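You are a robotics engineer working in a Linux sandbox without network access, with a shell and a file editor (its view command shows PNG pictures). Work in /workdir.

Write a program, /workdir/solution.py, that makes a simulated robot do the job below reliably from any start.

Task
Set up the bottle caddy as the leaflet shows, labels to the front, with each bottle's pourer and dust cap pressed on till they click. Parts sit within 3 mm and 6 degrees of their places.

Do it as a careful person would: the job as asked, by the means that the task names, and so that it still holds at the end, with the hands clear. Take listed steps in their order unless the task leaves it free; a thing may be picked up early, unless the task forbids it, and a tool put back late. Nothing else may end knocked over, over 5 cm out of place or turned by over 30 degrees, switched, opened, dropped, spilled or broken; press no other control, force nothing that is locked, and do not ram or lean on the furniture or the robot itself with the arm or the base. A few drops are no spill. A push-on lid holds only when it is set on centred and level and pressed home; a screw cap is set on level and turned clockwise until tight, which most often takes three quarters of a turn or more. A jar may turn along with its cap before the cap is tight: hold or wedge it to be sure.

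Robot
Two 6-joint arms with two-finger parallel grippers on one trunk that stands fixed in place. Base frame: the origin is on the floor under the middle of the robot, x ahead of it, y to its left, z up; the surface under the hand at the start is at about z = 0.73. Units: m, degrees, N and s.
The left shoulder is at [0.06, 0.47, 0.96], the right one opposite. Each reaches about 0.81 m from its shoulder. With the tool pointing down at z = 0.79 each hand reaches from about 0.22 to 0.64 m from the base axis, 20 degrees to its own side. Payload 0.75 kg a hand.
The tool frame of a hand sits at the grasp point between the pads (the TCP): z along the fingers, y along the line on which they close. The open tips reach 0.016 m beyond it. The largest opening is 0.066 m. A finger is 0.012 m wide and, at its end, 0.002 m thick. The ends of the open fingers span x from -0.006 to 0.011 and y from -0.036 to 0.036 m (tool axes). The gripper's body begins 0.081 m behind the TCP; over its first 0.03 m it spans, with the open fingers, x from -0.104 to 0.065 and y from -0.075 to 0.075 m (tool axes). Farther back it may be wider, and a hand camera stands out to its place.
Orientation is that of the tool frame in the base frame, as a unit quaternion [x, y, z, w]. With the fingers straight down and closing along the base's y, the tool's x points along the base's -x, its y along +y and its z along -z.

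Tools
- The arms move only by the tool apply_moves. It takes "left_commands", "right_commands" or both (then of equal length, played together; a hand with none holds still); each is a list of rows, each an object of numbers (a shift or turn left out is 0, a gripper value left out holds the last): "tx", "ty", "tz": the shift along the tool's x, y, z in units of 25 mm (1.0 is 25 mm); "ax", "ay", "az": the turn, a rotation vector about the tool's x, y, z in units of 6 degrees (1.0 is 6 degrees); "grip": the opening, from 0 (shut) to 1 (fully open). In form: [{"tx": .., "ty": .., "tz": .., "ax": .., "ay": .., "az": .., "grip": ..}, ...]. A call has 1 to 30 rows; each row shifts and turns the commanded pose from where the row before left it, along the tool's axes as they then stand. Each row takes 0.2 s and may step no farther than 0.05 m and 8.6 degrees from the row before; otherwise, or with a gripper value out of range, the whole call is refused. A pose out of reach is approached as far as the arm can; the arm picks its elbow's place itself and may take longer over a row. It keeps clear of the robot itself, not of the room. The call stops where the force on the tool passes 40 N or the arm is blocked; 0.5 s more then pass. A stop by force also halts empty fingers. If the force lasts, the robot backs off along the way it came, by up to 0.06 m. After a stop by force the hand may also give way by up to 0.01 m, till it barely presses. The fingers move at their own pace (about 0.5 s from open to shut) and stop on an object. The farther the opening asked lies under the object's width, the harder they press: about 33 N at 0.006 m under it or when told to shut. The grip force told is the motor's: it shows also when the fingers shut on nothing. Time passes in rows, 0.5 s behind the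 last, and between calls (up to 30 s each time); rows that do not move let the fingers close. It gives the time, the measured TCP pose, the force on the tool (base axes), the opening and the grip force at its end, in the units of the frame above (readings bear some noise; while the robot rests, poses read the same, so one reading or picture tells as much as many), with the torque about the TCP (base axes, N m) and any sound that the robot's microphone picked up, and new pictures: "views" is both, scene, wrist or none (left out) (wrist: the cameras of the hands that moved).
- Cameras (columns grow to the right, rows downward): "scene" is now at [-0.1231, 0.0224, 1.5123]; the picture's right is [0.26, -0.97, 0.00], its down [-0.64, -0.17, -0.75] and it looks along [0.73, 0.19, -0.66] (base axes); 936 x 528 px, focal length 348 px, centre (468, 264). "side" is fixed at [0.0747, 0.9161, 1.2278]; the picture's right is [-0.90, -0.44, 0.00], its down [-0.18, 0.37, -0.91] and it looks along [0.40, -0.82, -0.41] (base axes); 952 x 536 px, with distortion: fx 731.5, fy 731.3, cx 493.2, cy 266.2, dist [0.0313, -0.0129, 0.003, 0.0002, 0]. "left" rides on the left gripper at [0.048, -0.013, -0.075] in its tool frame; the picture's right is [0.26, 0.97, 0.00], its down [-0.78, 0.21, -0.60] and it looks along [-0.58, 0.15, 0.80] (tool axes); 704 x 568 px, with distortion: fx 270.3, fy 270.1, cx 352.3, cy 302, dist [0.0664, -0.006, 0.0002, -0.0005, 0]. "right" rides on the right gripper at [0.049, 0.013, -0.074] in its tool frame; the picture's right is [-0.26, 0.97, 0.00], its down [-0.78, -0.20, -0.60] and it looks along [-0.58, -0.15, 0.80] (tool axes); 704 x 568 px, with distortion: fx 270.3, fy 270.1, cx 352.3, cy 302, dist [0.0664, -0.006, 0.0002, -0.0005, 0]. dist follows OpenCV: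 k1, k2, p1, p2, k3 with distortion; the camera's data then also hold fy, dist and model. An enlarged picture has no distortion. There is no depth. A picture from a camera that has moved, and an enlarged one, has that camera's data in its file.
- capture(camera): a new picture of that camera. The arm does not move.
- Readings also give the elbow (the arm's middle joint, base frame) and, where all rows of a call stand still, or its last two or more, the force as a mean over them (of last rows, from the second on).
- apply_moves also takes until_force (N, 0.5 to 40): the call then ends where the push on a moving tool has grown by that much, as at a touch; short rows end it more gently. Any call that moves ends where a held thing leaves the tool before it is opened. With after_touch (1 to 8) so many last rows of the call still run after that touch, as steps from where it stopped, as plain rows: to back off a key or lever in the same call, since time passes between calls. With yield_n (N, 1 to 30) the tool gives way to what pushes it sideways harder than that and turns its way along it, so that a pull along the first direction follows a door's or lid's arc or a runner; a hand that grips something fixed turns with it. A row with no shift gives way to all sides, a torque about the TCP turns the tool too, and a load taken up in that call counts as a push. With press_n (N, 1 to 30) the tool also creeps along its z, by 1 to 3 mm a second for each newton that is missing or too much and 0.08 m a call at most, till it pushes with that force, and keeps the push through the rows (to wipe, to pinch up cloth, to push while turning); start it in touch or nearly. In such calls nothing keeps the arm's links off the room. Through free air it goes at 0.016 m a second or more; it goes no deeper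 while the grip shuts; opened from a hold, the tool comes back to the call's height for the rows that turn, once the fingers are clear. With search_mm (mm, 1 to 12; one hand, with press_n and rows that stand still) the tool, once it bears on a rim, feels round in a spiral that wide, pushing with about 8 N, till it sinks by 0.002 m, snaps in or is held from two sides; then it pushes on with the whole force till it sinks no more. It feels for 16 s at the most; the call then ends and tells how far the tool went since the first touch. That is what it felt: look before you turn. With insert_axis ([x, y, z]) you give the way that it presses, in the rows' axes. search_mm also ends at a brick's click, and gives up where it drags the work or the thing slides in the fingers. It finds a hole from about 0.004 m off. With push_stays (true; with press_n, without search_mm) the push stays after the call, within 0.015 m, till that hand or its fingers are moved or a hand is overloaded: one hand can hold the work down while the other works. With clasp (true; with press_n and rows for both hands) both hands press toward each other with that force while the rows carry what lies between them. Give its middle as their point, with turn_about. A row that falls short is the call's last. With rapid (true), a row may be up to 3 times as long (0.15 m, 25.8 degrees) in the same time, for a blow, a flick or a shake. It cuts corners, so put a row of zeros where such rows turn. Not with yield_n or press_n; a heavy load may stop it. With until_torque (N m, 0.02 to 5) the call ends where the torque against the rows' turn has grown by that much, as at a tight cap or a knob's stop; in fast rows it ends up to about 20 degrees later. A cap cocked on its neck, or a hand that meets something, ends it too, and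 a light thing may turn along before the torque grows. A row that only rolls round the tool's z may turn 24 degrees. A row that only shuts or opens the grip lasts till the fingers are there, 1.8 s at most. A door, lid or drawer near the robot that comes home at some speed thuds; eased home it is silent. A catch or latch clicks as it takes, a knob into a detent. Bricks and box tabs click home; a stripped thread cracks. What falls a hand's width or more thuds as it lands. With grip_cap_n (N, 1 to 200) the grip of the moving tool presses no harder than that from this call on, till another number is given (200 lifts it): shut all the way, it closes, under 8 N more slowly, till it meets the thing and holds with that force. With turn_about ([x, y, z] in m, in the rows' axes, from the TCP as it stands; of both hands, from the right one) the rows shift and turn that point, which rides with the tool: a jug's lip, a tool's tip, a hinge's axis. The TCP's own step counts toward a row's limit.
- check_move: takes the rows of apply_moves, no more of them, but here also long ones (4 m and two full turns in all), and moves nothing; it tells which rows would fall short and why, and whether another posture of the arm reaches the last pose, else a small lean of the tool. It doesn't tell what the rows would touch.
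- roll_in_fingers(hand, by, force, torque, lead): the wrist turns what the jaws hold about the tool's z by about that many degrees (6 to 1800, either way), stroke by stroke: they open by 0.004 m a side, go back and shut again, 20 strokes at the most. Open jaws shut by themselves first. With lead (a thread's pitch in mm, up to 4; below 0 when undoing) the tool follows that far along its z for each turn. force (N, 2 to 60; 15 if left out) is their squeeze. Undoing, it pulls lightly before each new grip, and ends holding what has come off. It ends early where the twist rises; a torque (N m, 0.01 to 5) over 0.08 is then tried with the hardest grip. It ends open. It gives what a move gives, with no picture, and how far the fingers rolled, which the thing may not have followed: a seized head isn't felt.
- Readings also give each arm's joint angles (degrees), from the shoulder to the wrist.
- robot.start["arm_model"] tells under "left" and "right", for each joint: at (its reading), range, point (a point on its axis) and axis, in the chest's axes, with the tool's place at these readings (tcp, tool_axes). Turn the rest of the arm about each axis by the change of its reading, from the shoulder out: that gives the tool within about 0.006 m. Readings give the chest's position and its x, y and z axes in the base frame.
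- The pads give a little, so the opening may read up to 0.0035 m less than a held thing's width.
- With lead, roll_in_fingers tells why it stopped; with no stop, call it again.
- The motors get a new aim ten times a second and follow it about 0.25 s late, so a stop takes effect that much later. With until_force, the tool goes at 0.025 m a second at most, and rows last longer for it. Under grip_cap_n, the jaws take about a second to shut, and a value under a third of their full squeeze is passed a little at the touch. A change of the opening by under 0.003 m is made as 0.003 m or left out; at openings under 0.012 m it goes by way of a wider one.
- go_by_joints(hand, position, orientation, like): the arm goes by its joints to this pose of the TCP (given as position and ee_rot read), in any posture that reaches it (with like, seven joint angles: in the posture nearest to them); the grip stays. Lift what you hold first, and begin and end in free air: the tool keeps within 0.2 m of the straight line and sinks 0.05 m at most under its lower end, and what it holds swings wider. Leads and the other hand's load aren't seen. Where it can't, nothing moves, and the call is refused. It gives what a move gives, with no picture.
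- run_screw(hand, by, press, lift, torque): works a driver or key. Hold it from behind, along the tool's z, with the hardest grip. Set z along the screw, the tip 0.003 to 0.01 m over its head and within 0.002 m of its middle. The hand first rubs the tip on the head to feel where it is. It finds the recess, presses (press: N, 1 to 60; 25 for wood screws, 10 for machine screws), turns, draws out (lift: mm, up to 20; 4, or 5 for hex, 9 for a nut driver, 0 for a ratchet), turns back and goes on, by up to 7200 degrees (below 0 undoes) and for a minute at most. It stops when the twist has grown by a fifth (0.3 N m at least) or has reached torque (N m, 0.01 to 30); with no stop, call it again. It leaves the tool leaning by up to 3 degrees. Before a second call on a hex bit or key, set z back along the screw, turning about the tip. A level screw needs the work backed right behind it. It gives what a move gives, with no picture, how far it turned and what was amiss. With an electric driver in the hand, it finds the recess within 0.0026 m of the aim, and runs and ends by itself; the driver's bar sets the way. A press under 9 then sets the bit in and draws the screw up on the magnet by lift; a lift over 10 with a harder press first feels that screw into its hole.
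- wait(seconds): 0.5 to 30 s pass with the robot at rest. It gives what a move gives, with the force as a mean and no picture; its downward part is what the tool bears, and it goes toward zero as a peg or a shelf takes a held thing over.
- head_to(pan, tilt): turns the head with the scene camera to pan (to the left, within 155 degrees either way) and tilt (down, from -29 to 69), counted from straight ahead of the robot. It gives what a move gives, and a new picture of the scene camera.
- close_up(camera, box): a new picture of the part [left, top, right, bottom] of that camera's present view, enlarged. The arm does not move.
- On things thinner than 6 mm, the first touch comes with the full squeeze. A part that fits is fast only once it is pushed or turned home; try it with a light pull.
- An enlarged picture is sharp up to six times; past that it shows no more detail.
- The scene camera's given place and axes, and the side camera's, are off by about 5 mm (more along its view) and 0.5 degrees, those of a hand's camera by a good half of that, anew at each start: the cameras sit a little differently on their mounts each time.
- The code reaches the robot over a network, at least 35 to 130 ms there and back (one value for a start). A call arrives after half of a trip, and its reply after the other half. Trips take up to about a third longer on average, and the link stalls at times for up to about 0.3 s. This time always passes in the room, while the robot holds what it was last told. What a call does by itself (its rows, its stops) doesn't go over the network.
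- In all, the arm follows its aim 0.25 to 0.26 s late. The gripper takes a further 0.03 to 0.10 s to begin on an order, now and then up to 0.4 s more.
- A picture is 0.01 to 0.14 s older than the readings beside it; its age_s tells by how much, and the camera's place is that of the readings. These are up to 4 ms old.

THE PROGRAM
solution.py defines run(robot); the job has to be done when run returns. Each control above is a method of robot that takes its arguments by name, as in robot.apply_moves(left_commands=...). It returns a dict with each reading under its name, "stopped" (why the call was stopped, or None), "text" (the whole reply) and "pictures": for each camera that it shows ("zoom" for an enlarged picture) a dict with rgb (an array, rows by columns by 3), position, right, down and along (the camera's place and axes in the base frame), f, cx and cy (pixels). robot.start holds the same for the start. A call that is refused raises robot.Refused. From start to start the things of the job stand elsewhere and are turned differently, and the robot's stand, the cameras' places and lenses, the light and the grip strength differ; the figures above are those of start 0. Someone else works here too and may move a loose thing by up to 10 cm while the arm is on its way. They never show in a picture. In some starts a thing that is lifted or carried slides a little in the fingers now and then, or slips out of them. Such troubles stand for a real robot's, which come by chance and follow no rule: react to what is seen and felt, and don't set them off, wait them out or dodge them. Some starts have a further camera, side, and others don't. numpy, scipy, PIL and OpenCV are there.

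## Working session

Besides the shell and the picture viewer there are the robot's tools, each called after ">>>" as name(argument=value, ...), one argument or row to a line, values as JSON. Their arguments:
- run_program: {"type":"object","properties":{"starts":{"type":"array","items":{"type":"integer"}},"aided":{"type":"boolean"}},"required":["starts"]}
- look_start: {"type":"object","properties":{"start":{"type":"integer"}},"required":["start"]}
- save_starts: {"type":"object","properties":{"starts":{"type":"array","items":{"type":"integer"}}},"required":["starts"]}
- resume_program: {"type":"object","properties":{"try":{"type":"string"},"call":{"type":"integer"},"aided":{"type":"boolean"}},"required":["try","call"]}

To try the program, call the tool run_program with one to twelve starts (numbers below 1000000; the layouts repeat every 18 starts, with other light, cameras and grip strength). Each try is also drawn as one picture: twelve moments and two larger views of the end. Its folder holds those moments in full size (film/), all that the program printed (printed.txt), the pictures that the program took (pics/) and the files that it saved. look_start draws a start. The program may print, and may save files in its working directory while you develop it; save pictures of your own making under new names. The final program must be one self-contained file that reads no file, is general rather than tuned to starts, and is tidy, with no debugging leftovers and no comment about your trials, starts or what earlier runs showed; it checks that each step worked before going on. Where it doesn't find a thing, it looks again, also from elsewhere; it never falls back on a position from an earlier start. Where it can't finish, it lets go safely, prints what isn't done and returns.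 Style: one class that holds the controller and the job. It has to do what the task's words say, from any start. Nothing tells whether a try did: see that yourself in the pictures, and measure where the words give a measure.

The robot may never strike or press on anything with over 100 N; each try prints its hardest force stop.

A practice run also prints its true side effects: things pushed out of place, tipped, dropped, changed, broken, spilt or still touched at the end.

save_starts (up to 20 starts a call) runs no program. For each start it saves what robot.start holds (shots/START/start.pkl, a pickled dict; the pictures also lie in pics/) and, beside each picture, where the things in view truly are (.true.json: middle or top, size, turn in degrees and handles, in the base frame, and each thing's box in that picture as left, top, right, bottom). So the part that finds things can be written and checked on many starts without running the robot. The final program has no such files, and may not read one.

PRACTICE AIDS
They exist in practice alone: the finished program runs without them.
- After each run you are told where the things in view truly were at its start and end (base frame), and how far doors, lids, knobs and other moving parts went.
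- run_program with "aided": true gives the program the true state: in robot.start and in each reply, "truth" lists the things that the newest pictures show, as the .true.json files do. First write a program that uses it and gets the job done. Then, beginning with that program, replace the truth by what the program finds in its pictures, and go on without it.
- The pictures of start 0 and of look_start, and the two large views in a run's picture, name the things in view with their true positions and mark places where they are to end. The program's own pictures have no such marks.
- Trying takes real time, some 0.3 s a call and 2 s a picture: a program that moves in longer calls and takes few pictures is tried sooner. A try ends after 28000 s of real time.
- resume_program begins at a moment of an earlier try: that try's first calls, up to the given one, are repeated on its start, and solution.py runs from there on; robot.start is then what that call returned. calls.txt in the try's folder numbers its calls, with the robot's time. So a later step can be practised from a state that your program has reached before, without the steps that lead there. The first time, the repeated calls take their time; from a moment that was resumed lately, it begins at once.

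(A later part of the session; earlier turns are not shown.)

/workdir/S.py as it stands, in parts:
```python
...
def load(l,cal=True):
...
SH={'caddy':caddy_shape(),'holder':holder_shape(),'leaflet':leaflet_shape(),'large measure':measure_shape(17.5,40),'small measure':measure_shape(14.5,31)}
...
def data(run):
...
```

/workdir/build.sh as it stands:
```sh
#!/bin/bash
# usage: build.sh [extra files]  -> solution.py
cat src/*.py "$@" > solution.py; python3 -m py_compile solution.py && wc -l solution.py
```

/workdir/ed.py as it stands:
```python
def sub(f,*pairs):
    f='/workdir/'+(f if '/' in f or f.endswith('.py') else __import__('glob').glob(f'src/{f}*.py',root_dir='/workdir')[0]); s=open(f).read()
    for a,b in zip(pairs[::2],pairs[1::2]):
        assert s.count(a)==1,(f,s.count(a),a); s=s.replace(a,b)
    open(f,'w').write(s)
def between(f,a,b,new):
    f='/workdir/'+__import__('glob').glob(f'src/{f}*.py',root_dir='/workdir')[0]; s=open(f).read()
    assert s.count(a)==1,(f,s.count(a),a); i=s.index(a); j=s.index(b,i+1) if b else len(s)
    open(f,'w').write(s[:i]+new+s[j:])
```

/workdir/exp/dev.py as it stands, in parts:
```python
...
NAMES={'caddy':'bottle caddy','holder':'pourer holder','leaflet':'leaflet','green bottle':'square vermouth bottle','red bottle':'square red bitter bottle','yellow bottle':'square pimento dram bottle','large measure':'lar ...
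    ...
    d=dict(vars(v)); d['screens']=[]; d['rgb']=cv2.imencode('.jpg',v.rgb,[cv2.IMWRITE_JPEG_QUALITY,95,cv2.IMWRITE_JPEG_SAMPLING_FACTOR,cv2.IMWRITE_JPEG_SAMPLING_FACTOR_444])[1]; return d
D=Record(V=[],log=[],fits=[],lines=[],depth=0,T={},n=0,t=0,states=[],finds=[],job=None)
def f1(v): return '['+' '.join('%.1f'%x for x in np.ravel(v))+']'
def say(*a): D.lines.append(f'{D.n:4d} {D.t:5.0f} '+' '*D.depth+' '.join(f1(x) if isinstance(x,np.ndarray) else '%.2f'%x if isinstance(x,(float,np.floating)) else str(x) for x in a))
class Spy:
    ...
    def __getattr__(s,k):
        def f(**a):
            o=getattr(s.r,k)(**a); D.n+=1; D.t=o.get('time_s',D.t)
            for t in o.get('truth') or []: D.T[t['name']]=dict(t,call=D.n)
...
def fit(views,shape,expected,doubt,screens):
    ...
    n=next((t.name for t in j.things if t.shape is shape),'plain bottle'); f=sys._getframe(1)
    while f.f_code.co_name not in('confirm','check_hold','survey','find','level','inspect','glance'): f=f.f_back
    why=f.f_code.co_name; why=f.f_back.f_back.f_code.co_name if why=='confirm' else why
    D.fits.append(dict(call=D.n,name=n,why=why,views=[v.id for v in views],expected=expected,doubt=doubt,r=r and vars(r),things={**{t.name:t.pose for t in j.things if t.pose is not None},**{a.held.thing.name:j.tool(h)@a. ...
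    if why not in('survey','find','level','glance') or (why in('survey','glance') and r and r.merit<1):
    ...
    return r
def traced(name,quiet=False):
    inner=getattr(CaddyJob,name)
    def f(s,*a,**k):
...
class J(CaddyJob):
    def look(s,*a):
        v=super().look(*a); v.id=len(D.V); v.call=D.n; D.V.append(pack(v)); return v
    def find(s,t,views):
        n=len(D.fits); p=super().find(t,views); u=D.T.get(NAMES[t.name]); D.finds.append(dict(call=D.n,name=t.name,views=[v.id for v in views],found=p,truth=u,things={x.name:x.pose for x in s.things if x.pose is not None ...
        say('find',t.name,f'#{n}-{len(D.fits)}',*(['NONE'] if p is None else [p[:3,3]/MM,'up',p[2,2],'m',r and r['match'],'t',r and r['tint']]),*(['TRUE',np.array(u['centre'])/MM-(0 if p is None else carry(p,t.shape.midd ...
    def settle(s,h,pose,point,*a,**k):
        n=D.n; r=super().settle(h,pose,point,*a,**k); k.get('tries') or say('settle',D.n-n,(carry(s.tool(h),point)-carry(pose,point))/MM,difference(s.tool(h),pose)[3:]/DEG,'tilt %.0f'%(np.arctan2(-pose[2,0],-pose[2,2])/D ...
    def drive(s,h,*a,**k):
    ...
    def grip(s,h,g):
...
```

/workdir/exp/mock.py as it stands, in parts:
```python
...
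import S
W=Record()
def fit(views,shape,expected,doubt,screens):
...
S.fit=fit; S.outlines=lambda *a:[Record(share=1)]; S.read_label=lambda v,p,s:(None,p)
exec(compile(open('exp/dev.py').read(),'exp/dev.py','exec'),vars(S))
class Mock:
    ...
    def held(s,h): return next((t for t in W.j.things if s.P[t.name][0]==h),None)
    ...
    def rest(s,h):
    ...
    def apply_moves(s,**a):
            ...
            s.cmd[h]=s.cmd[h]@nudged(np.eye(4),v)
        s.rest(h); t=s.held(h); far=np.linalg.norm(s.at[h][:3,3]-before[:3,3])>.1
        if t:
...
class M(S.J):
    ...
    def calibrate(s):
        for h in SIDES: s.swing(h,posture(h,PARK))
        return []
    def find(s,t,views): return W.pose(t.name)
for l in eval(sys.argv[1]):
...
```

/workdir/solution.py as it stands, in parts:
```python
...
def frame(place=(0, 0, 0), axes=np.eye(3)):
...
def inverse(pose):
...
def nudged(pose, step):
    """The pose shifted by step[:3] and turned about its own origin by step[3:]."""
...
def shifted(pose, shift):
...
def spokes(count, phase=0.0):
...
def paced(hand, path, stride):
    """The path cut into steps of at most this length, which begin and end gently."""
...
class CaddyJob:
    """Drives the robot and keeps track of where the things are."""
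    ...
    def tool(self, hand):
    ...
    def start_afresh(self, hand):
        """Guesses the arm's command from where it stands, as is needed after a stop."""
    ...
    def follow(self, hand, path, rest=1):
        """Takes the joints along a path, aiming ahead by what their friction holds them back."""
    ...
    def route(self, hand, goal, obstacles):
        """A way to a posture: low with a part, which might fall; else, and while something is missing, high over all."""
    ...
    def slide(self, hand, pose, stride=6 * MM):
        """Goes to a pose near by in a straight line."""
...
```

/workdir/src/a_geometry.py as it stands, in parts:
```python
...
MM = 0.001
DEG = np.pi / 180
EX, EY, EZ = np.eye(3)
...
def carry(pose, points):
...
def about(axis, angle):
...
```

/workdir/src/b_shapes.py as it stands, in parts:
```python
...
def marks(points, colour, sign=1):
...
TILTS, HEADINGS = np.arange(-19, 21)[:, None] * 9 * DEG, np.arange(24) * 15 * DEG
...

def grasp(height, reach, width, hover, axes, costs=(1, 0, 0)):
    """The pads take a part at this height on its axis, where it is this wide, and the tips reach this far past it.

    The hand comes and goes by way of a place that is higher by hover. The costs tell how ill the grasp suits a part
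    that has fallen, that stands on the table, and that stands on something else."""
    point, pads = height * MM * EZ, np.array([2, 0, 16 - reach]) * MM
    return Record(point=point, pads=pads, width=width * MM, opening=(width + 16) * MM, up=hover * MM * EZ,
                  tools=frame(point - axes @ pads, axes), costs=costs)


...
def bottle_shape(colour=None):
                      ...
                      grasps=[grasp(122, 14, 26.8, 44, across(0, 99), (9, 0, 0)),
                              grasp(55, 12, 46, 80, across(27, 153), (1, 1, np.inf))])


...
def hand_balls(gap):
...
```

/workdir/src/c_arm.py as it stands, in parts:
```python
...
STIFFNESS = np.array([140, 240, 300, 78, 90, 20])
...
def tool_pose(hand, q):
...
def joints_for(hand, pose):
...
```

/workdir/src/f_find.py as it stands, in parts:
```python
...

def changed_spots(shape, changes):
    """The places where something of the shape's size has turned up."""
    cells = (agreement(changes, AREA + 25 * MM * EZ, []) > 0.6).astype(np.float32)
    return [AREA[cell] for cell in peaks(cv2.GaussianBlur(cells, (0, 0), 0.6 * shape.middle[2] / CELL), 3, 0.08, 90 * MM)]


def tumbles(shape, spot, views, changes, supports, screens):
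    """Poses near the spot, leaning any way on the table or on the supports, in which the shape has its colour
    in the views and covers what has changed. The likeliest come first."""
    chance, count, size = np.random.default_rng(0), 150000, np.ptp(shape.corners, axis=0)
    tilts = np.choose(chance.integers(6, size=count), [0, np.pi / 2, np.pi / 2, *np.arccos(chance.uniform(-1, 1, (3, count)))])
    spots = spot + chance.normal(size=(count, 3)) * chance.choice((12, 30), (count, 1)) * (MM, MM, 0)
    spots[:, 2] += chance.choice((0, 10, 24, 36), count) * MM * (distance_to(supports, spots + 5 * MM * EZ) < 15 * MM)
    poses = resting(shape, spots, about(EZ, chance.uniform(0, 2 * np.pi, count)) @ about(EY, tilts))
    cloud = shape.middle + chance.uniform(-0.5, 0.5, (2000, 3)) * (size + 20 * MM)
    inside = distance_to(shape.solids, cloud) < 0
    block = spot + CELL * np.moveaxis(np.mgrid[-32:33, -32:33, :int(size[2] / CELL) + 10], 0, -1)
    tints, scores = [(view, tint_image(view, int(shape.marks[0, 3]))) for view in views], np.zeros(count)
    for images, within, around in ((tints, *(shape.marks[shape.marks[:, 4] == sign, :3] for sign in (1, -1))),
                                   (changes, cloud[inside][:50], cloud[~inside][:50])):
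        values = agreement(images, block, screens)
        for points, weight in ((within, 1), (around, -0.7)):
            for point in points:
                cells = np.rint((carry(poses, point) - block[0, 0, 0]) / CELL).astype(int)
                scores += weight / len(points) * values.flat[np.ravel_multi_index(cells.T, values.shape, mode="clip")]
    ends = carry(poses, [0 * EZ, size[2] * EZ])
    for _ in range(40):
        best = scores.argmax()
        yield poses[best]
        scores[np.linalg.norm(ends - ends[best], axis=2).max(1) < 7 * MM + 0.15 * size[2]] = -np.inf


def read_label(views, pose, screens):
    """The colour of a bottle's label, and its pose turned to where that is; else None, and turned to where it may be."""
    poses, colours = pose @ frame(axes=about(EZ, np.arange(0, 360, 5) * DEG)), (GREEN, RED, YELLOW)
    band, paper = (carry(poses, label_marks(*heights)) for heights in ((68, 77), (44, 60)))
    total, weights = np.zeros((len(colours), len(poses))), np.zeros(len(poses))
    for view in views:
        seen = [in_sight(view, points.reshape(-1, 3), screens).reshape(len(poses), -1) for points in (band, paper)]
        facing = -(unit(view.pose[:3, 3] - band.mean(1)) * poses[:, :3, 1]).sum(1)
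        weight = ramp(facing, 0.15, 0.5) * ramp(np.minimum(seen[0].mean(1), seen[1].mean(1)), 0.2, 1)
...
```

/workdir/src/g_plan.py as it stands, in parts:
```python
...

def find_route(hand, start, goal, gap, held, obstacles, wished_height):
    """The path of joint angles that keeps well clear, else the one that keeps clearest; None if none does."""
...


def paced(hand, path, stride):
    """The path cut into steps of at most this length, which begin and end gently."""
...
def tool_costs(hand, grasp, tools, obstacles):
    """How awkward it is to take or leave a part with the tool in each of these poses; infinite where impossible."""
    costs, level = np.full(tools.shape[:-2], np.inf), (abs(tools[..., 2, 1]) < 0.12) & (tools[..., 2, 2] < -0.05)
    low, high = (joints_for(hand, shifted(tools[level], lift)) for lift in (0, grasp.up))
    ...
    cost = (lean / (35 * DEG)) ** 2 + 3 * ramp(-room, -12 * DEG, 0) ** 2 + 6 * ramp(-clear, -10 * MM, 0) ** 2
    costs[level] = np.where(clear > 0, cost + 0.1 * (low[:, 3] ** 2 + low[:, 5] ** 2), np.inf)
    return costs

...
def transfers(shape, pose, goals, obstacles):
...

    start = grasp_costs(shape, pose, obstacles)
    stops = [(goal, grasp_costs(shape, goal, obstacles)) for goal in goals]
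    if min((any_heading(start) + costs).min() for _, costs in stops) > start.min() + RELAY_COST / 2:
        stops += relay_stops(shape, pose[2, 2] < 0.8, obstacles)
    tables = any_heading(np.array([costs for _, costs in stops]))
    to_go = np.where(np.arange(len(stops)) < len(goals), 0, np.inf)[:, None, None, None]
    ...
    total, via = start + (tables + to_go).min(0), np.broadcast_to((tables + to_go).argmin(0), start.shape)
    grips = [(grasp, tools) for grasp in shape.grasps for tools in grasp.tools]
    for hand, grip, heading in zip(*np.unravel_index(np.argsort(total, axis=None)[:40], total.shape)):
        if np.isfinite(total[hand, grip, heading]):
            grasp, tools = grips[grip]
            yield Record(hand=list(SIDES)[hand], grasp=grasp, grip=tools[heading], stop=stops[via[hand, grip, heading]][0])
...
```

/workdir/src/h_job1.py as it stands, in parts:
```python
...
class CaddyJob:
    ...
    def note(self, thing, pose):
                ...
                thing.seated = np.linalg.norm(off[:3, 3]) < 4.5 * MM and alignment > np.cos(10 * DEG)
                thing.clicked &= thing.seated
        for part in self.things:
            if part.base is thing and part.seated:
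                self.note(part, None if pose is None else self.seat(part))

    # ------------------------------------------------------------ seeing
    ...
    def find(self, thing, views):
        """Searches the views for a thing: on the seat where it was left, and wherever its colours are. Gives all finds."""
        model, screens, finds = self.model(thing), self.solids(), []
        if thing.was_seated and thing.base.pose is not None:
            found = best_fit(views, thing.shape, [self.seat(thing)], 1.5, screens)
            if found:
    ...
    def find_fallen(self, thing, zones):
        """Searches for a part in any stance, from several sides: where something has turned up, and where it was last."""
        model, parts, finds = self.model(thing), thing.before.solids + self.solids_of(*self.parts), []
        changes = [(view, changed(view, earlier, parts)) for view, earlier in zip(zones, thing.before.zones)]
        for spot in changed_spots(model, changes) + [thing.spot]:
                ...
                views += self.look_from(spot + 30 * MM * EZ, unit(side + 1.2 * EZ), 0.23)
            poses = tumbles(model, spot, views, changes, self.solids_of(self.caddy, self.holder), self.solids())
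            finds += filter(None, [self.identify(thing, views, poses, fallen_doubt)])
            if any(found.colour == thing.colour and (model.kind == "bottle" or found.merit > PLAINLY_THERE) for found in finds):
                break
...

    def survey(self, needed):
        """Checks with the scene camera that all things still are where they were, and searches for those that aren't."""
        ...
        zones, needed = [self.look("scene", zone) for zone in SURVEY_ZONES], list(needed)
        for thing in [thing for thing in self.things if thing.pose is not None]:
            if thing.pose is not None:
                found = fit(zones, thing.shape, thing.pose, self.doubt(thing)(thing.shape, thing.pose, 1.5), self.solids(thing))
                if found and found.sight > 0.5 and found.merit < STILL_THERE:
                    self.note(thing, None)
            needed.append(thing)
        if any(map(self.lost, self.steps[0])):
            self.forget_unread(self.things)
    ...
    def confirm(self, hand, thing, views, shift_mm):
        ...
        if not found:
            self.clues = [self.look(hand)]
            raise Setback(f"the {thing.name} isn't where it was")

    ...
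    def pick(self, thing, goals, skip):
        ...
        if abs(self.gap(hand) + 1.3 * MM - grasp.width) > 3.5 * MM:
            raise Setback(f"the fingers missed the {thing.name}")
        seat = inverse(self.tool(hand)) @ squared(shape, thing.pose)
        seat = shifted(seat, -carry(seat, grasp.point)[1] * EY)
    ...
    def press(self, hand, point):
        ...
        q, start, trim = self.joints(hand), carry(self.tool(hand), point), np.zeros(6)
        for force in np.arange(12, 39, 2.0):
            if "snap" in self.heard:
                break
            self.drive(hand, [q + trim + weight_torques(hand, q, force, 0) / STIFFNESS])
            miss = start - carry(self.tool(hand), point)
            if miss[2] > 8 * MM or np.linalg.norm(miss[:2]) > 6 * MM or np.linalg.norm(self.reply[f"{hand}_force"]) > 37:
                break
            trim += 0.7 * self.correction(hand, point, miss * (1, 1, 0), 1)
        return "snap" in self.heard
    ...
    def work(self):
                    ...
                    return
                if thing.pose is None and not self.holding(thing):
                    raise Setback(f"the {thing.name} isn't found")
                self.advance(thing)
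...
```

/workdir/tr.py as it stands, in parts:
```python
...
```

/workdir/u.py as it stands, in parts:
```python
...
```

```bash
cd /workdir; cat > /tmp/e3.py <<'EOF'
from ed import *
between('f_','def changed_spots(','def read_label','''def changed_spots(shape, changes):
    """The places where something of the shape's size has turned up."""
    half = shape.middle[2]
    cells = (agreement(changes, AREA + 0.7 * half * EZ, []) > 0.6).astype(np.float32)
    return [AREA[cell] for cell in peaks(cv2.GaussianBlur(cells, (0, 0), 0.6 * half / CELL), 3, 0.08, 40 * MM + 1.3 * half)]


def scorer(shape, spot, views, changes, screens):
    """Gives a function of poses near the spot: how well the shape has its colour there and covers what has changed."""
    size = np.ptp(shape.corners, axis=0)
    block = spot + CELL * np.moveaxis(np.mgrid[-32:33, -32:33, :int(size[2] / CELL) + 10], 0, -1)
    tinted = agreement([(view, tint_image(view, int(shape.marks[0, 3]))) for view in views], block, screens)
    turned_up = agreement(changes, block, screens)
    cloud = shape.middle + np.random.default_rng(0).uniform(-0.5, 0.5, (2000, 3)) * (size + 20 * MM)
    inside, marked = distance_to(shape.solids, cloud) < 0, shape.marks[:, 4] > 0

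    def mean(values, points, poses):
        cells = (np.rint((carry(poses, point) - block[0, 0, 0]) / CELL).astype(int) for point in points)
        return sum(values.flat[np.ravel_multi_index(cell.T, values.shape, mode="clip")] for cell in cells) / len(points)

    return lambda poses: (mean(tinted, shape.marks[marked, :3], poses) - 0.7 * mean(tinted, shape.marks[~marked, :3], poses)
                          + mean(turned_up, cloud[inside][:50], poses) - 0.7 * mean(turned_up, cloud[~inside][:50], poses))


def tumbles(shape, spot, supports, score):
    """The best of many poses near the spot, leaning any way on the table or on the supports, no two alike."""
    chance, count, length = np.random.default_rng(0), 150000, 2 * shape.middle[2]
    leaning = np.arccos(chance.uniform(-0.55 if shape.kind in ("bottle", "pourer") else -1, 1, (3, count)))
    tilts = np.choose(chance.integers(6, size=count), [0, np.pi / 2, np.pi / 2, *leaning])
    spots = spot + chance.normal(size=(count, 3)) * chance.choice((14, 32), (count, 1)) * (MM, MM, 0)
    spots[:, 2] += chance.choice((0, 10, 24, 36), count) * MM * (distance_to(supports, spots + 5 * MM * EZ) < 15 * MM)
    poses = resting(shape, spots, about(EZ, chance.uniform(0, 2 * np.pi, count)) @ about(EY, tilts))
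    scores, ends = score(poses), carry(poses, [0 * EZ, length * EZ])
    for _ in range(40):
        best = scores.argmax()
        yield poses[best]
        scores[np.linalg.norm(ends - ends[best], axis=2).max(1) < 7 * MM + 0.15 * length] = -np.inf


''')
sub('h_','''            poses = tumbles(model, spot, views, changes, self.solids_of(self.caddy, self.holder), self.solids())
            finds += filter(None, [self.identify(thing, views, poses, fallen_doubt)])
''','''            score = scorer(model, spot, views, changes, screens)
            fits = [fit(views, model, pose, fallen_doubt(model, pose, 6), screens)
                    for pose in tumbles(model, spot, self.solids_of(self.caddy, self.holder), score)]
            for best in sorted(filter(None, fits), key=lambda found: found.match + 0.5 * score(found.pose))[-1:]:
                finds += filter(None, [self.identify(thing, views, [best.pose], fallen_doubt)])
''','''        model, parts, finds = self.model(thing), thing.before.solids + self.solids_of(*self.parts), []
''','''        model, screens, finds = self.model(thing), self.solids(), []
        parts = thing.before.solids + self.solids_of(*self.parts)
''','''            self.clues = [self.look(hand)]
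''','''            self.clues, thing.fell = [self.look(hand)], thing.fell or bool(thing.base) and thing.setbacks >= 2
''','''                if thing.pose is None and not self.holding(thing):
                    raise''','''                if self.lost(thing):
                    thing.setbacks += 2
                    raise''','''            raise Setback(f"the fingers missed the {thing.name}")
''','''            self.note(thing, None if thing.fell else thing.pose)
            raise Setback(f"the fingers missed the {thing.name}")
''')
between('g_','def find_route(','def paced','''def at_heights(hand, path, heights):
    """The path with the tool at these heights, if the arm can follow that; else as it is."""
    poses = tool_pose(hand, path)
    poses[:, 2, 3] = heights
    moved = joints_for(hand, poses)
    return moved if joint_room(moved).min() > -7 * DEG and abs(np.diff(moved, axis=0)).max() < 12 * DEG else path


def find_route(hand, start, goal, gap, held, obstacles, wished_height):
    """The path of joint angles that keeps well clear, else the one that keeps clearest; None if none does."""
    ends, balls = np.array([start, goal]), hand_balls(round(gap, 3))
    if held:
        balls = np.vstack([balls, np.pad(carry(held.pose, held.shape.corners), ((0, 0), (0, 1)))])
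    at_ends, places = clearance(hand, ends, balls, obstacles), tool_pose(hand, ends)[:, :3, 3]
    best, least_lack = None, 12 * MM
    heights = {min(places[:, 2].max() + rise, 1.11) for rise in (0, 0.015, 0.035, 0.06, 0.09, 0.13, 0.18, 0.24, 0.3)}
    heights = sorted({0, *heights} if held else (0, 0.82, 0.86, 0.9, 0.94, 0.98, 1.02, 1.06, 1.11))
    detours = sorted(itertools.product((0, 0.06, 0.14, -0.08), heights),
                     key=lambda detour: abs(detour[1] - wished_height) + (0.1 if held else 20) * abs(detour[0]))
    for back, height in detours:
        corners = np.array([start, *(raised(hand, q, height, pull) for q, pull in ((start, 0), (start, back), (goal, back), (goal, 0))), goal])
        path, levels = np.hsplit(np.vstack([np.linspace(a, b, 2 + int(abs((b - a) * (4, 4, 3, 1, 1.5, 1, 0)).max() / (4 * DEG)))
                                            for a, b in itertools.pairwise(np.c_[corners, tool_pose(hand, corners)[:, 2, 3]])]), [6])
        if upright_bottle(hand, ends, held):
            path, lean = levelled(hand, path, held.pose[:3, 2])
            if lean > 22 * DEG:
                continue
        if held:
            path = at_heights(hand, path, levels[:, 0])
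        away = np.linalg.norm(tool_pose(hand, path)[:, None, :2, 3] - places[:, :2], axis=2)
        wanted = np.minimum((at_ends - 1 * MM + 0.2 * away).min(1), 17 * MM)
        room = clearance(hand, path, balls, obstacles)
        lack = (wanted - room).max()
        if lack < least_lack and room.min() > min(0, at_ends.min() - 1 * MM):
            best, least_lack = path, lack
        if least_lack <= 0:
            break
    return best


''')
sub('g_','(abs(tools[..., 2, 1]) < 0.12) & (tools','(abs(tools[..., 2, 1]) < 0.45) & (tools',
'''    costs[level] = np.where(clear > 0, cost + 0.1 * (low[:, 3] ** 2 + low[:, 5] ** 2), np.inf)
''','''    cost += 0.1 * (low[:, 3] ** 2 + low[:, 5] ** 2) + 12 * ramp(abs(tools[level][:, 2, 1]), 0.1, 0.22)
    costs[level] = np.where(clear > 0, cost, np.inf)
''','''    start = grasp_costs(shape, pose, obstacles)
''','''    grips = [(grasp, tools) for grasp in shape.grasps for tools in grasp.tools]
    askew = np.where([np.arange(len(HEADINGS)) % grasp.stride for grasp, _ in grips], np.inf, 0)
    start = grasp_costs(shape, pose, obstacles) + askew
''','any_heading(np.array([costs for _, costs in stops]))','any_heading(np.array([costs for _, costs in stops]) + askew)',
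'''    grips = [(grasp, tools) for grasp in shape.grasps for tools in grasp.tools]
    for hand, grip''','''    for hand, grip''')
sub('b_','costs=(1, 0, 0)):','costs=(1, 0, 0), stride=1):','''that stands on something else."""''','''that stands on something else. Of the headings, it takes one in stride."""''','costs=costs)','costs=costs, stride=stride)','(1, 1, np.inf))','(1, 1, np.inf), 6)')
s=open('exp/dev.py').read()
i=s.index('    def find(s,t,views):'); j=s.index('    def settle(')
s=s[:i]+'''    def adopt(s,t,finds):
        super().adopt(t,finds); u=D.T.get(NAMES[t.name]); p=t.pose; r=next((f for f in finds if f.pose is p),None)
        say('find',t.name,f'#..{len(D.fits)}',len(finds),*(['NONE'] if p is None else [p[:3,3]/MM,'tilt %.0f'%(np.arccos(min(1,p[2,2]))/DEG),'m',r.match,'t',r.tint,'unread'*t.unread]),*(['TRUE',np.array(u['centre'])/MM-(0 if p is None else carry(p,t.shape.middle)/MM),'tilt %.0f'%u['tilt'],'age',D.n-u['call']] if u else []))
'''+s[j:]
s=s.replace("def traced(name","""_scorer=scorer
def scorer(shape,spot,views,changes,screens):
    t=sys._getframe(1).f_locals['thing']; say('fallen?',t.name,'case',len(D.finds),spot/MM,len(views),'views')
    D.finds.append(dict(call=D.n,name=t.name,spot=spot,views=[v.id for v in views],zones=[v.id for v,_ in changes],before=[v.id for v in t.before.zones],old=[vars(x) for x in t.before.solids],truth=D.T.get(NAMES[t.name]),things={x.name:x.pose for x in D.job.things if x.pose is not None}))
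    return _scorer(shape,spot,views,changes,screens)
def traced(name""")
s=s.replace("'survey','find','level','inspect','glance'): f","'survey','find','level','inspect','find_fallen'): f").replace("    D.fits.append(","    if why=='find_fallen': return r\n    D.fits.append(")
s=s.replace("o=getattr(s.r,k)(**a);","assert time.time()-D.t0<D.cap,'TIME CAP'\n            o=getattr(s.r,k)(**a);").replace("job=None)","job=None,t0=time.time(),cap=3600)")
open('exp/dev.py','w').write(s)
sub('exp/mock.py',"def find(s,t,views): return W.pose(t.name)","def find(s,t,views): return [Record(pose=W.pose(t.name),colour=t.colour,match=1,tint=1)]\n    find_fallen=find","        return []\n","        return [0]\n",
"        s.rest(h); t=s.held(h); far","            if s.held(h) and 'travel' in[f.f_code.co_name for f in map(sys._getframe,range(9))]: HS.setdefault(s.held(h).shape.kind,[]).append(carry(s.cmd[h]@s.P[s.held(h).name][1],s.held(h).shape.corners)[:,2].min()-TABLE)\n        s.rest(h); t=s.held(h); far","W=Record()","W=Record(); HS={}")
open('exp/mock.py','a').write("\nprint({k:(len(v),np.percentile(v,[25,50,75,95]).round(3)/MM) for k,v in HS.items()})\n")
EOF
./py /tmp/e3.py; ./py exp/mock.py "range(0,18,2)" 0 0 > /tmp/m1.txt 2>&1 & ./py exp/mock.py "range(1,18,2)" 0 0 > /tmp/m2.txt 2>&1; wait; cat /tmp/m1.txt /tmp/m2.txt
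```

```text
0 OK 300 calls 0 setbacks 0 faults 15 s
2 OK 303 calls 0 setbacks 0 faults 16 s
4 OK 361 calls 0 setbacks 0 faults 17 s
6 OK 282 calls 0 setbacks 0 faults 11 s
8 OK 324 calls 0 setbacks 0 faults 17 s
10 OK 320 calls 0 setbacks 0 faults 18 s
12 OK 300 calls 0 setbacks 0 faults 18 s
14 OK 304 calls 0 setbacks 0 faults 21 s
16 OK 305 calls 0 setbacks 0 faults 17 s
{'bottle': (1110, array([ 59.,  64.,  69.,  96.])), 'pourer': (893, array([ 100.,  141.,  185.,  207.])), 'cap': (1280, array([  72.,  146.,  217.,  233.])), 'measure': (812, array([  62.,   82.,   99.,  119.]))}
1 OK 302 calls 0 setbacks 0 faults 15 s
3 OK 305 calls 0 setbacks 0 faults 17 s
5 OK 318 calls 0 setbacks 0 faults 14 s
7 OK 286 calls 0 setbacks 0 faults 13 s
9 OK 301 calls 0 setbacks 0 faults 17 s
11 OK 355 calls 0 setbacks 0 faults 16 s
13 OK 301 calls 0 setbacks 0 faults 17 s
15 OK 323 calls 0 setbacks 0 faults 16 s
17 OK 317 calls 0 setbacks 0 faults 19 s
{'bottle': (859, array([  61.,   65.,   70.,  167.])), 'pourer': (884, array([  99.,  140.,  184.,  203.])), 'cap': (1216, array([  77.,  136.,  217.,  234.])), 'measure': (782, array([  55.,   69.,  100.,  117.]))}
```

```bash
cd /workdir; cat > exp/drop.py <<'EOF'

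DROP=Record(rng=np.random.default_rng(),left=1,rate=.2,bottles=2,brate=.6)
def spill(s,h,why):
    arm=s.arms[h]; say('** DROP',arm.held.thing.name,why,(s.tool(h)@arm.held.pose)[:3,3]/MM)
    for g in(arm.held.grasp.width+(24 if arm.held.shape.kind=='bottle' else 8)*MM,): CaddyJob.grip(s,h,g)
    s.slide(h,shifted(tool_pose(h,arm.target),20*MM*EZ)); CaddyJob.grip(s,h,0)
    s.start_afresh(h); raise Setback('dropped')
_travel=CaddyJob.travel
def travel(s,h,goal,ob):
    arm=s.arms[h]; R=DROP.rng
    if arm.held and sys._getframe(1).f_code.co_name=='bring' and abs(arm.target-goal).max()>8*DEG:
        if arm.held.shape.kind=='bottle':
            if DROP.bottles and arm.held.grasp is arm.held.shape.grasps[0] and not arm.held.thing.setbacks and R.random()<DROP.brate:
                T=tool_pose(h,arm.target); c=frame(carry(T@arm.held.pose,55*MM*EZ))
                for _ in range(60):
                    P=nudged(c,np.r_[0,0,0,spokes(1,R.random())[0]*R.uniform(26,36)*DEG])@inverse(c)@T; q=joints_for(h,P)
                    if joint_room(q)>0 and abs(q-arm.target).max()<60*DEG and clearance(h,[q],hand_balls(.05),ob)[0]>10*MM:
                        DROP.bottles-=1; s.slide(h,P); spill(s,h,'tilted')
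        elif DROP.left and R.random()<DROP.rate:
            DROP.left-=1; path=paced(h,s.route(h,goal,ob),.02); k=R.integers(1,len(path)); arm.trim=np.zeros(6); s.follow(h,path[:k],rest=0); spill(s,h,f'{k}/{len(path)}')
    return _travel(s,h,goal,ob)
CaddyJob.travel=travel
EOF
./py exp/mock.py "range(0,18,3)" 1 0.05 > /tmp/m1.txt 2>&1 & ./py exp/mock.py "range(1,18,3)" 1 0.05 > /tmp/m2.txt 2>&1; wait; cat /tmp/m1.txt /tmp/m2.txt; ./build.sh exp/dev.py exp/drop.py; python3 -m pyflakes solution.py 2>&1 | head
```

```text
0 OK 416 calls 3 setbacks 12 faults 22 s
3 BAD 1 322 calls 9 setbacks ['stop', 'no snap green pourer', 'slide green cap', 'drop large measure'] [' the left arm stopped: force', ' the right arm stopped: the held thing left the tool', ' no grip brings the large measure to its place'] 18 s
6 OK 284 calls 1 setbacks 4 faults 16 s
9 OK 362 calls 2 setbacks 5 faults 19 s
12 OK 326 calls 3 setbacks 9 faults 19 s
15 OK 380 calls 1 setbacks 6 faults 16 s
{'bottle': (886, array([  60.,   65.,   82.,  212.])), 'pourer': (660, array([  99.,  151.,  193.,  211.])), 'cap': (934, array([  96.,  212.,  220.,  258.])), 'measure': (695, array([  64.,   90.,  122.,  267.]))}
1 OK 296 calls 1 setbacks 5 faults 15 s
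4 BAD 3 309 calls 8 setbacks ['slide large measure', 'move green bottle', 'no snap red pourer', 'slide red pourer', 'slide green cap', 'drop green cap'] [' the left arm stopped: the held thing left the tool', ' no grip brings the green cap to its place'] 14 s
7 OK 311 calls 0 setbacks 4 faults 12 s
10 OK 357 calls 3 setbacks 9 faults 20 s
13 BAD 2 523 calls 8 setbacks ['move green cap', 'slide green cap', 'slide red cap', 'move caddy'] [" the yellow pourer didn't click"] 28 s
16 BAD 6 192 calls 9 setbacks ['no snap green pourer', 'no snap red pourer', 'slide red pourer', 'stop', 'drop yellow pourer'] [' the left arm stopped: force', ' the right arm stopped: the held thing left the tool', ' no grip brings the yellow pourer to its place'] 10 s
{'bottle': (938, array([  61.,   66.,  114.,  236.])), 'pourer': (643, array([ 102.,  143.,  187.,  211.])), 'cap': (847, array([  76.,  168.,  220.,  278.])), 'measure': (459, array([  60.,   82.,  102.,  128.]))}
2000 solution.py
python3.13: No module named pyflakes
```

```bash
cd /workdir; grep -n -A40 "move caddy" /tmp/mock13.txt | grep -v "settle\| at \|land\|enter" | cut -c1-130 | head -40
```

```text
327: 243   511  ** FAULT move caddy
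328- 245   520  fit#1990 check_hold yellow cap [-0.0 -0.0 -0.0 -0.0 -0.0 -0.0] m 0.80 t 0.90 s 1
329- 245   520  fit#1991 check_hold yellow cap [-0.0 -0.0 -0.0 -0.0 -0.0 -0.0] m 0.80 t 0.90 s 1
330- 245   520  fit#1992 check_hold yellow cap [-0.0 -0.0 -0.0 -0.0 -0.0 -0.0] m 0.80 t 0.90 s 1
331- 245   520  fit#1993 line_up yellow pourer [-6.7 -2.0 0.0 0.0 0.0 0.0] m 0.80 t 0.90 s 1
332- 245   520  fit#1994 line_up yellow pourer [-6.7 -2.0 0.0 0.0 0.0 0.0] m 0.80 t 0.90 s 1
333- 246   522  fit#1995 check_hold yellow cap [0.0 0.0 -0.0 0.0 -0.0 -0.0] m 0.80 t 0.90 s 1
334- 246   522  fit#1996 check_hold yellow cap [0.0 0.0 -0.0 0.0 -0.0 -0.0] m 0.80 t 0.90 s 1
335- 246   522  fit#1997 check_hold yellow cap [0.0 0.0 -0.0 0.0 -0.0 -0.0] m 0.80 t 0.90 s 1
336- 246   522  fit#1998 check_hold yellow cap [-0.0 -0.0 -0.0 -0.0 -0.0 -0.0] m 0.80 t 0.90 s 1
337- 246   522  fit#1999 check_hold yellow cap [-0.0 -0.0 -0.0 -0.0 -0.0 -0.0] m 0.80 t 0.90 s 1
338- 246   522  fit#2000 check_hold yellow cap [-0.0 -0.0 -0.0 -0.0 -0.0 -0.0] m 0.80 t 0.90 s 1
339- 246   522  fit#2001 line_up yellow pourer [0.0 0.0 0.0 0.0 0.0 0.0] m 0.80 t 0.90 s 1
340- 246   522  fit#2002 line_up yellow pourer [0.0 0.0 0.0 0.0 0.0 0.0] m 0.80 t 0.90 s 1
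350- 254   531  press right
354- 258   535   >> heard snap
356- 261   540  fit#2003 inspect yellow pourer [0.0 0.0 0.0 0.0 0.0 0.0] m 0.80 t 0.90 s 1
357- 261   540  fit#2004 inspect yellow pourer [0.0 0.0 0.0 0.0 0.0 0.0] m 0.80 t 0.90 s 1
358- 261   540  fit#2005 inspect yellow cap [0.0 0.0 0.0 0.0 0.0 0.0] m 0.80 t 0.90 s 1
359- 261   540  fit#2006 inspect yellow cap [0.0 0.0 0.0 0.0 0.0 0.0] m 0.80 t 0.90 s 1
360- 262   546 fit#2010 survey green bottle [0.0 0.0 0.0 0.0 0.0 0.0] m 0.20 t 0.90 s 1
361- 262   546 find green bottle #..2019 1 [543.3 34.5 740.0] tilt 0 m 1 t 1 
362- 262   546 find green pourer #..2019 1 [543.3 34.5 848.0] tilt 0 m 1 t 1 
363- 262   546 find green cap #..2019 1 [543.3 34.5 905.0] tilt 0 m 1 t 1 
364- 262   546 pick green bottle
365- 264   553  fit#2019 pick green bottle [0.0 0.0 0.0 0.0 0.0 0.0] m 0.80 t 0.90 s 1
366- 264   553  fit#2020 pick green bottle [0.0 0.0 0.0 0.0 0.0 0.0] m 0.80 t 0.90 s 1
```

```bash
cd /workdir; cat > /tmp/q.py <<'EOF'
from S import *
o={}
for p in sorted(glob.glob('runs/01[56]_start*/data.pkl')):
    F=pickle.load(open(p,'rb'))['fits']; m={}
    for f in F:
        if f['why']=='survey' and f['r'] and f['r']['merit']>.8 and f['r']['sight']>.5:
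            s=SH[f['name']]; m.setdefault(s.kind,[]).append(np.linalg.norm(carry(f['r']['pose'],s.corners)-carry(f['expected'],s.corners),axis=1).max()/MM)
    for k in m: o.setdefault(k,[]).append(round(max(m[k]),1))
for k in o: print(k,sorted(map(float,o[k])))
EOF
./py /tmp/q.py
```

```text
caddy [0.4, 0.6, 0.7, 0.7, 0.7, 0.7, 0.7, 0.8, 1.0, 1.1, 1.1, 1.2, 1.3, 1.5, 1.6, 1.9]
holder [0.2, 0.2, 0.6, 0.7, 0.7, 0.7, 0.9, 1.2, 1.4, 1.5, 1.5, 1.5, 1.6, 2.8, 3.0, 3.2]
bottle [1.3, 1.8, 1.9, 1.9, 2.0, 2.0, 2.2, 2.2, 2.3, 2.4, 2.7, 2.8, 4.4, 4.6, 5.0, 6.2]
pourer [1.5, 1.5, 1.6, 1.7, 1.7, 1.9, 2.0, 2.1, 2.1, 2.2, 2.2, 2.2, 2.3, 2.3, 2.4, 2.6]
measure [0.8, 0.8, 0.9, 0.9, 1.0, 1.0, 1.0, 1.0, 1.0, 1.2, 1.2, 1.3, 1.3, 1.4, 1.5, 1.7]
cap [2.6, 3.0, 3.0, 3.1, 3.1, 3.4, 3.7, 3.8, 3.9, 3.9, 4.1, 4.1, 4.2, 4.3, 4.8, 5.5]
```

```bash
cd /workdir; cat > /tmp/e4.py <<'EOF'
from ed import *
sub('h_','''                thing.clicked &= thing.seated
        for part in self.things:
            if part.base is thing and part.seated:
                self.note(part, None if pose is None else self.seat(part))
''','''        for part in self.parts:
            if part.base is thing:
                self.note(part, part.pose if not part.seated else None if pose is None else self.seat(part))
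''','''        for thing in [thing for thing in self.things if thing.pose is not None]:
            if thing.pose is not None:
                found = fit(zones, thing.shape, thing.pose, self.doubt(thing)(thing.shape, thing.pose, 1.5), self.solids(thing))
                if found and found.sight > 0.5 and found.merit < STILL_THERE:
                    self.note(thing, None)
            needed.append(thing)
''','''        needed += [thing for thing in self.things if thing.pose is not None]
        for thing in self.things:
            if thing.pose is not None and self.gone(thing, zones):
                self.note(thing, None)
''','''    def survey(self, needed):''','''    def gone(self, thing, views):
        """Whether the views show that a thing isn't where it was; with the caddy, a small shift counts."""
        shape = thing.shape
        found = fit(views, shape, thing.pose, self.doubt(thing)(shape, thing.pose, 1.5), self.solids(thing))
        if not found or found.sight < 0.5:
            return False
        shift = np.linalg.norm(carry(found.pose - thing.pose, shape.corners), axis=1).max()
        return found.merit < STILL_THERE or thing is self.caddy and shift > 2.7 * MM

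    def survey(self, needed):''','''        for force in np.arange(12, 39, 2.0):
            if "snap" in self.heard:
                break
            self.drive(hand, [q + trim + weight_torques(hand, q, force, 0) / STIFFNESS])
''','''        for force in np.arange(12, 39, 2.0):
            if "snap" in self.heard:
                break
            try:
                self.drive(hand, [q + trim + weight_torques(hand, q, force, 0) / STIFFNESS])
            except Setback:
                break
''')
EOF
./py /tmp/e4.py; ./py exp/mock.py "[13,0]" 1 0.05;  ./build.sh exp/dev.py exp/drop.py
```

```text
13 OK 304 calls 0 setbacks 4 faults 19 s
0 OK 416 calls 3 setbacks 12 faults 22 s
{'measure': (347, array([  74.,  101.,  123.,  266.])), 'bottle': (238, array([  61.,   66.,   83.,  212.])), 'pourer': (194, array([  95.,  143.,  188.,  212.])), 'cap': (301, array([  68.,  184.,  219.,  242.]))}
2009 solution.py
```

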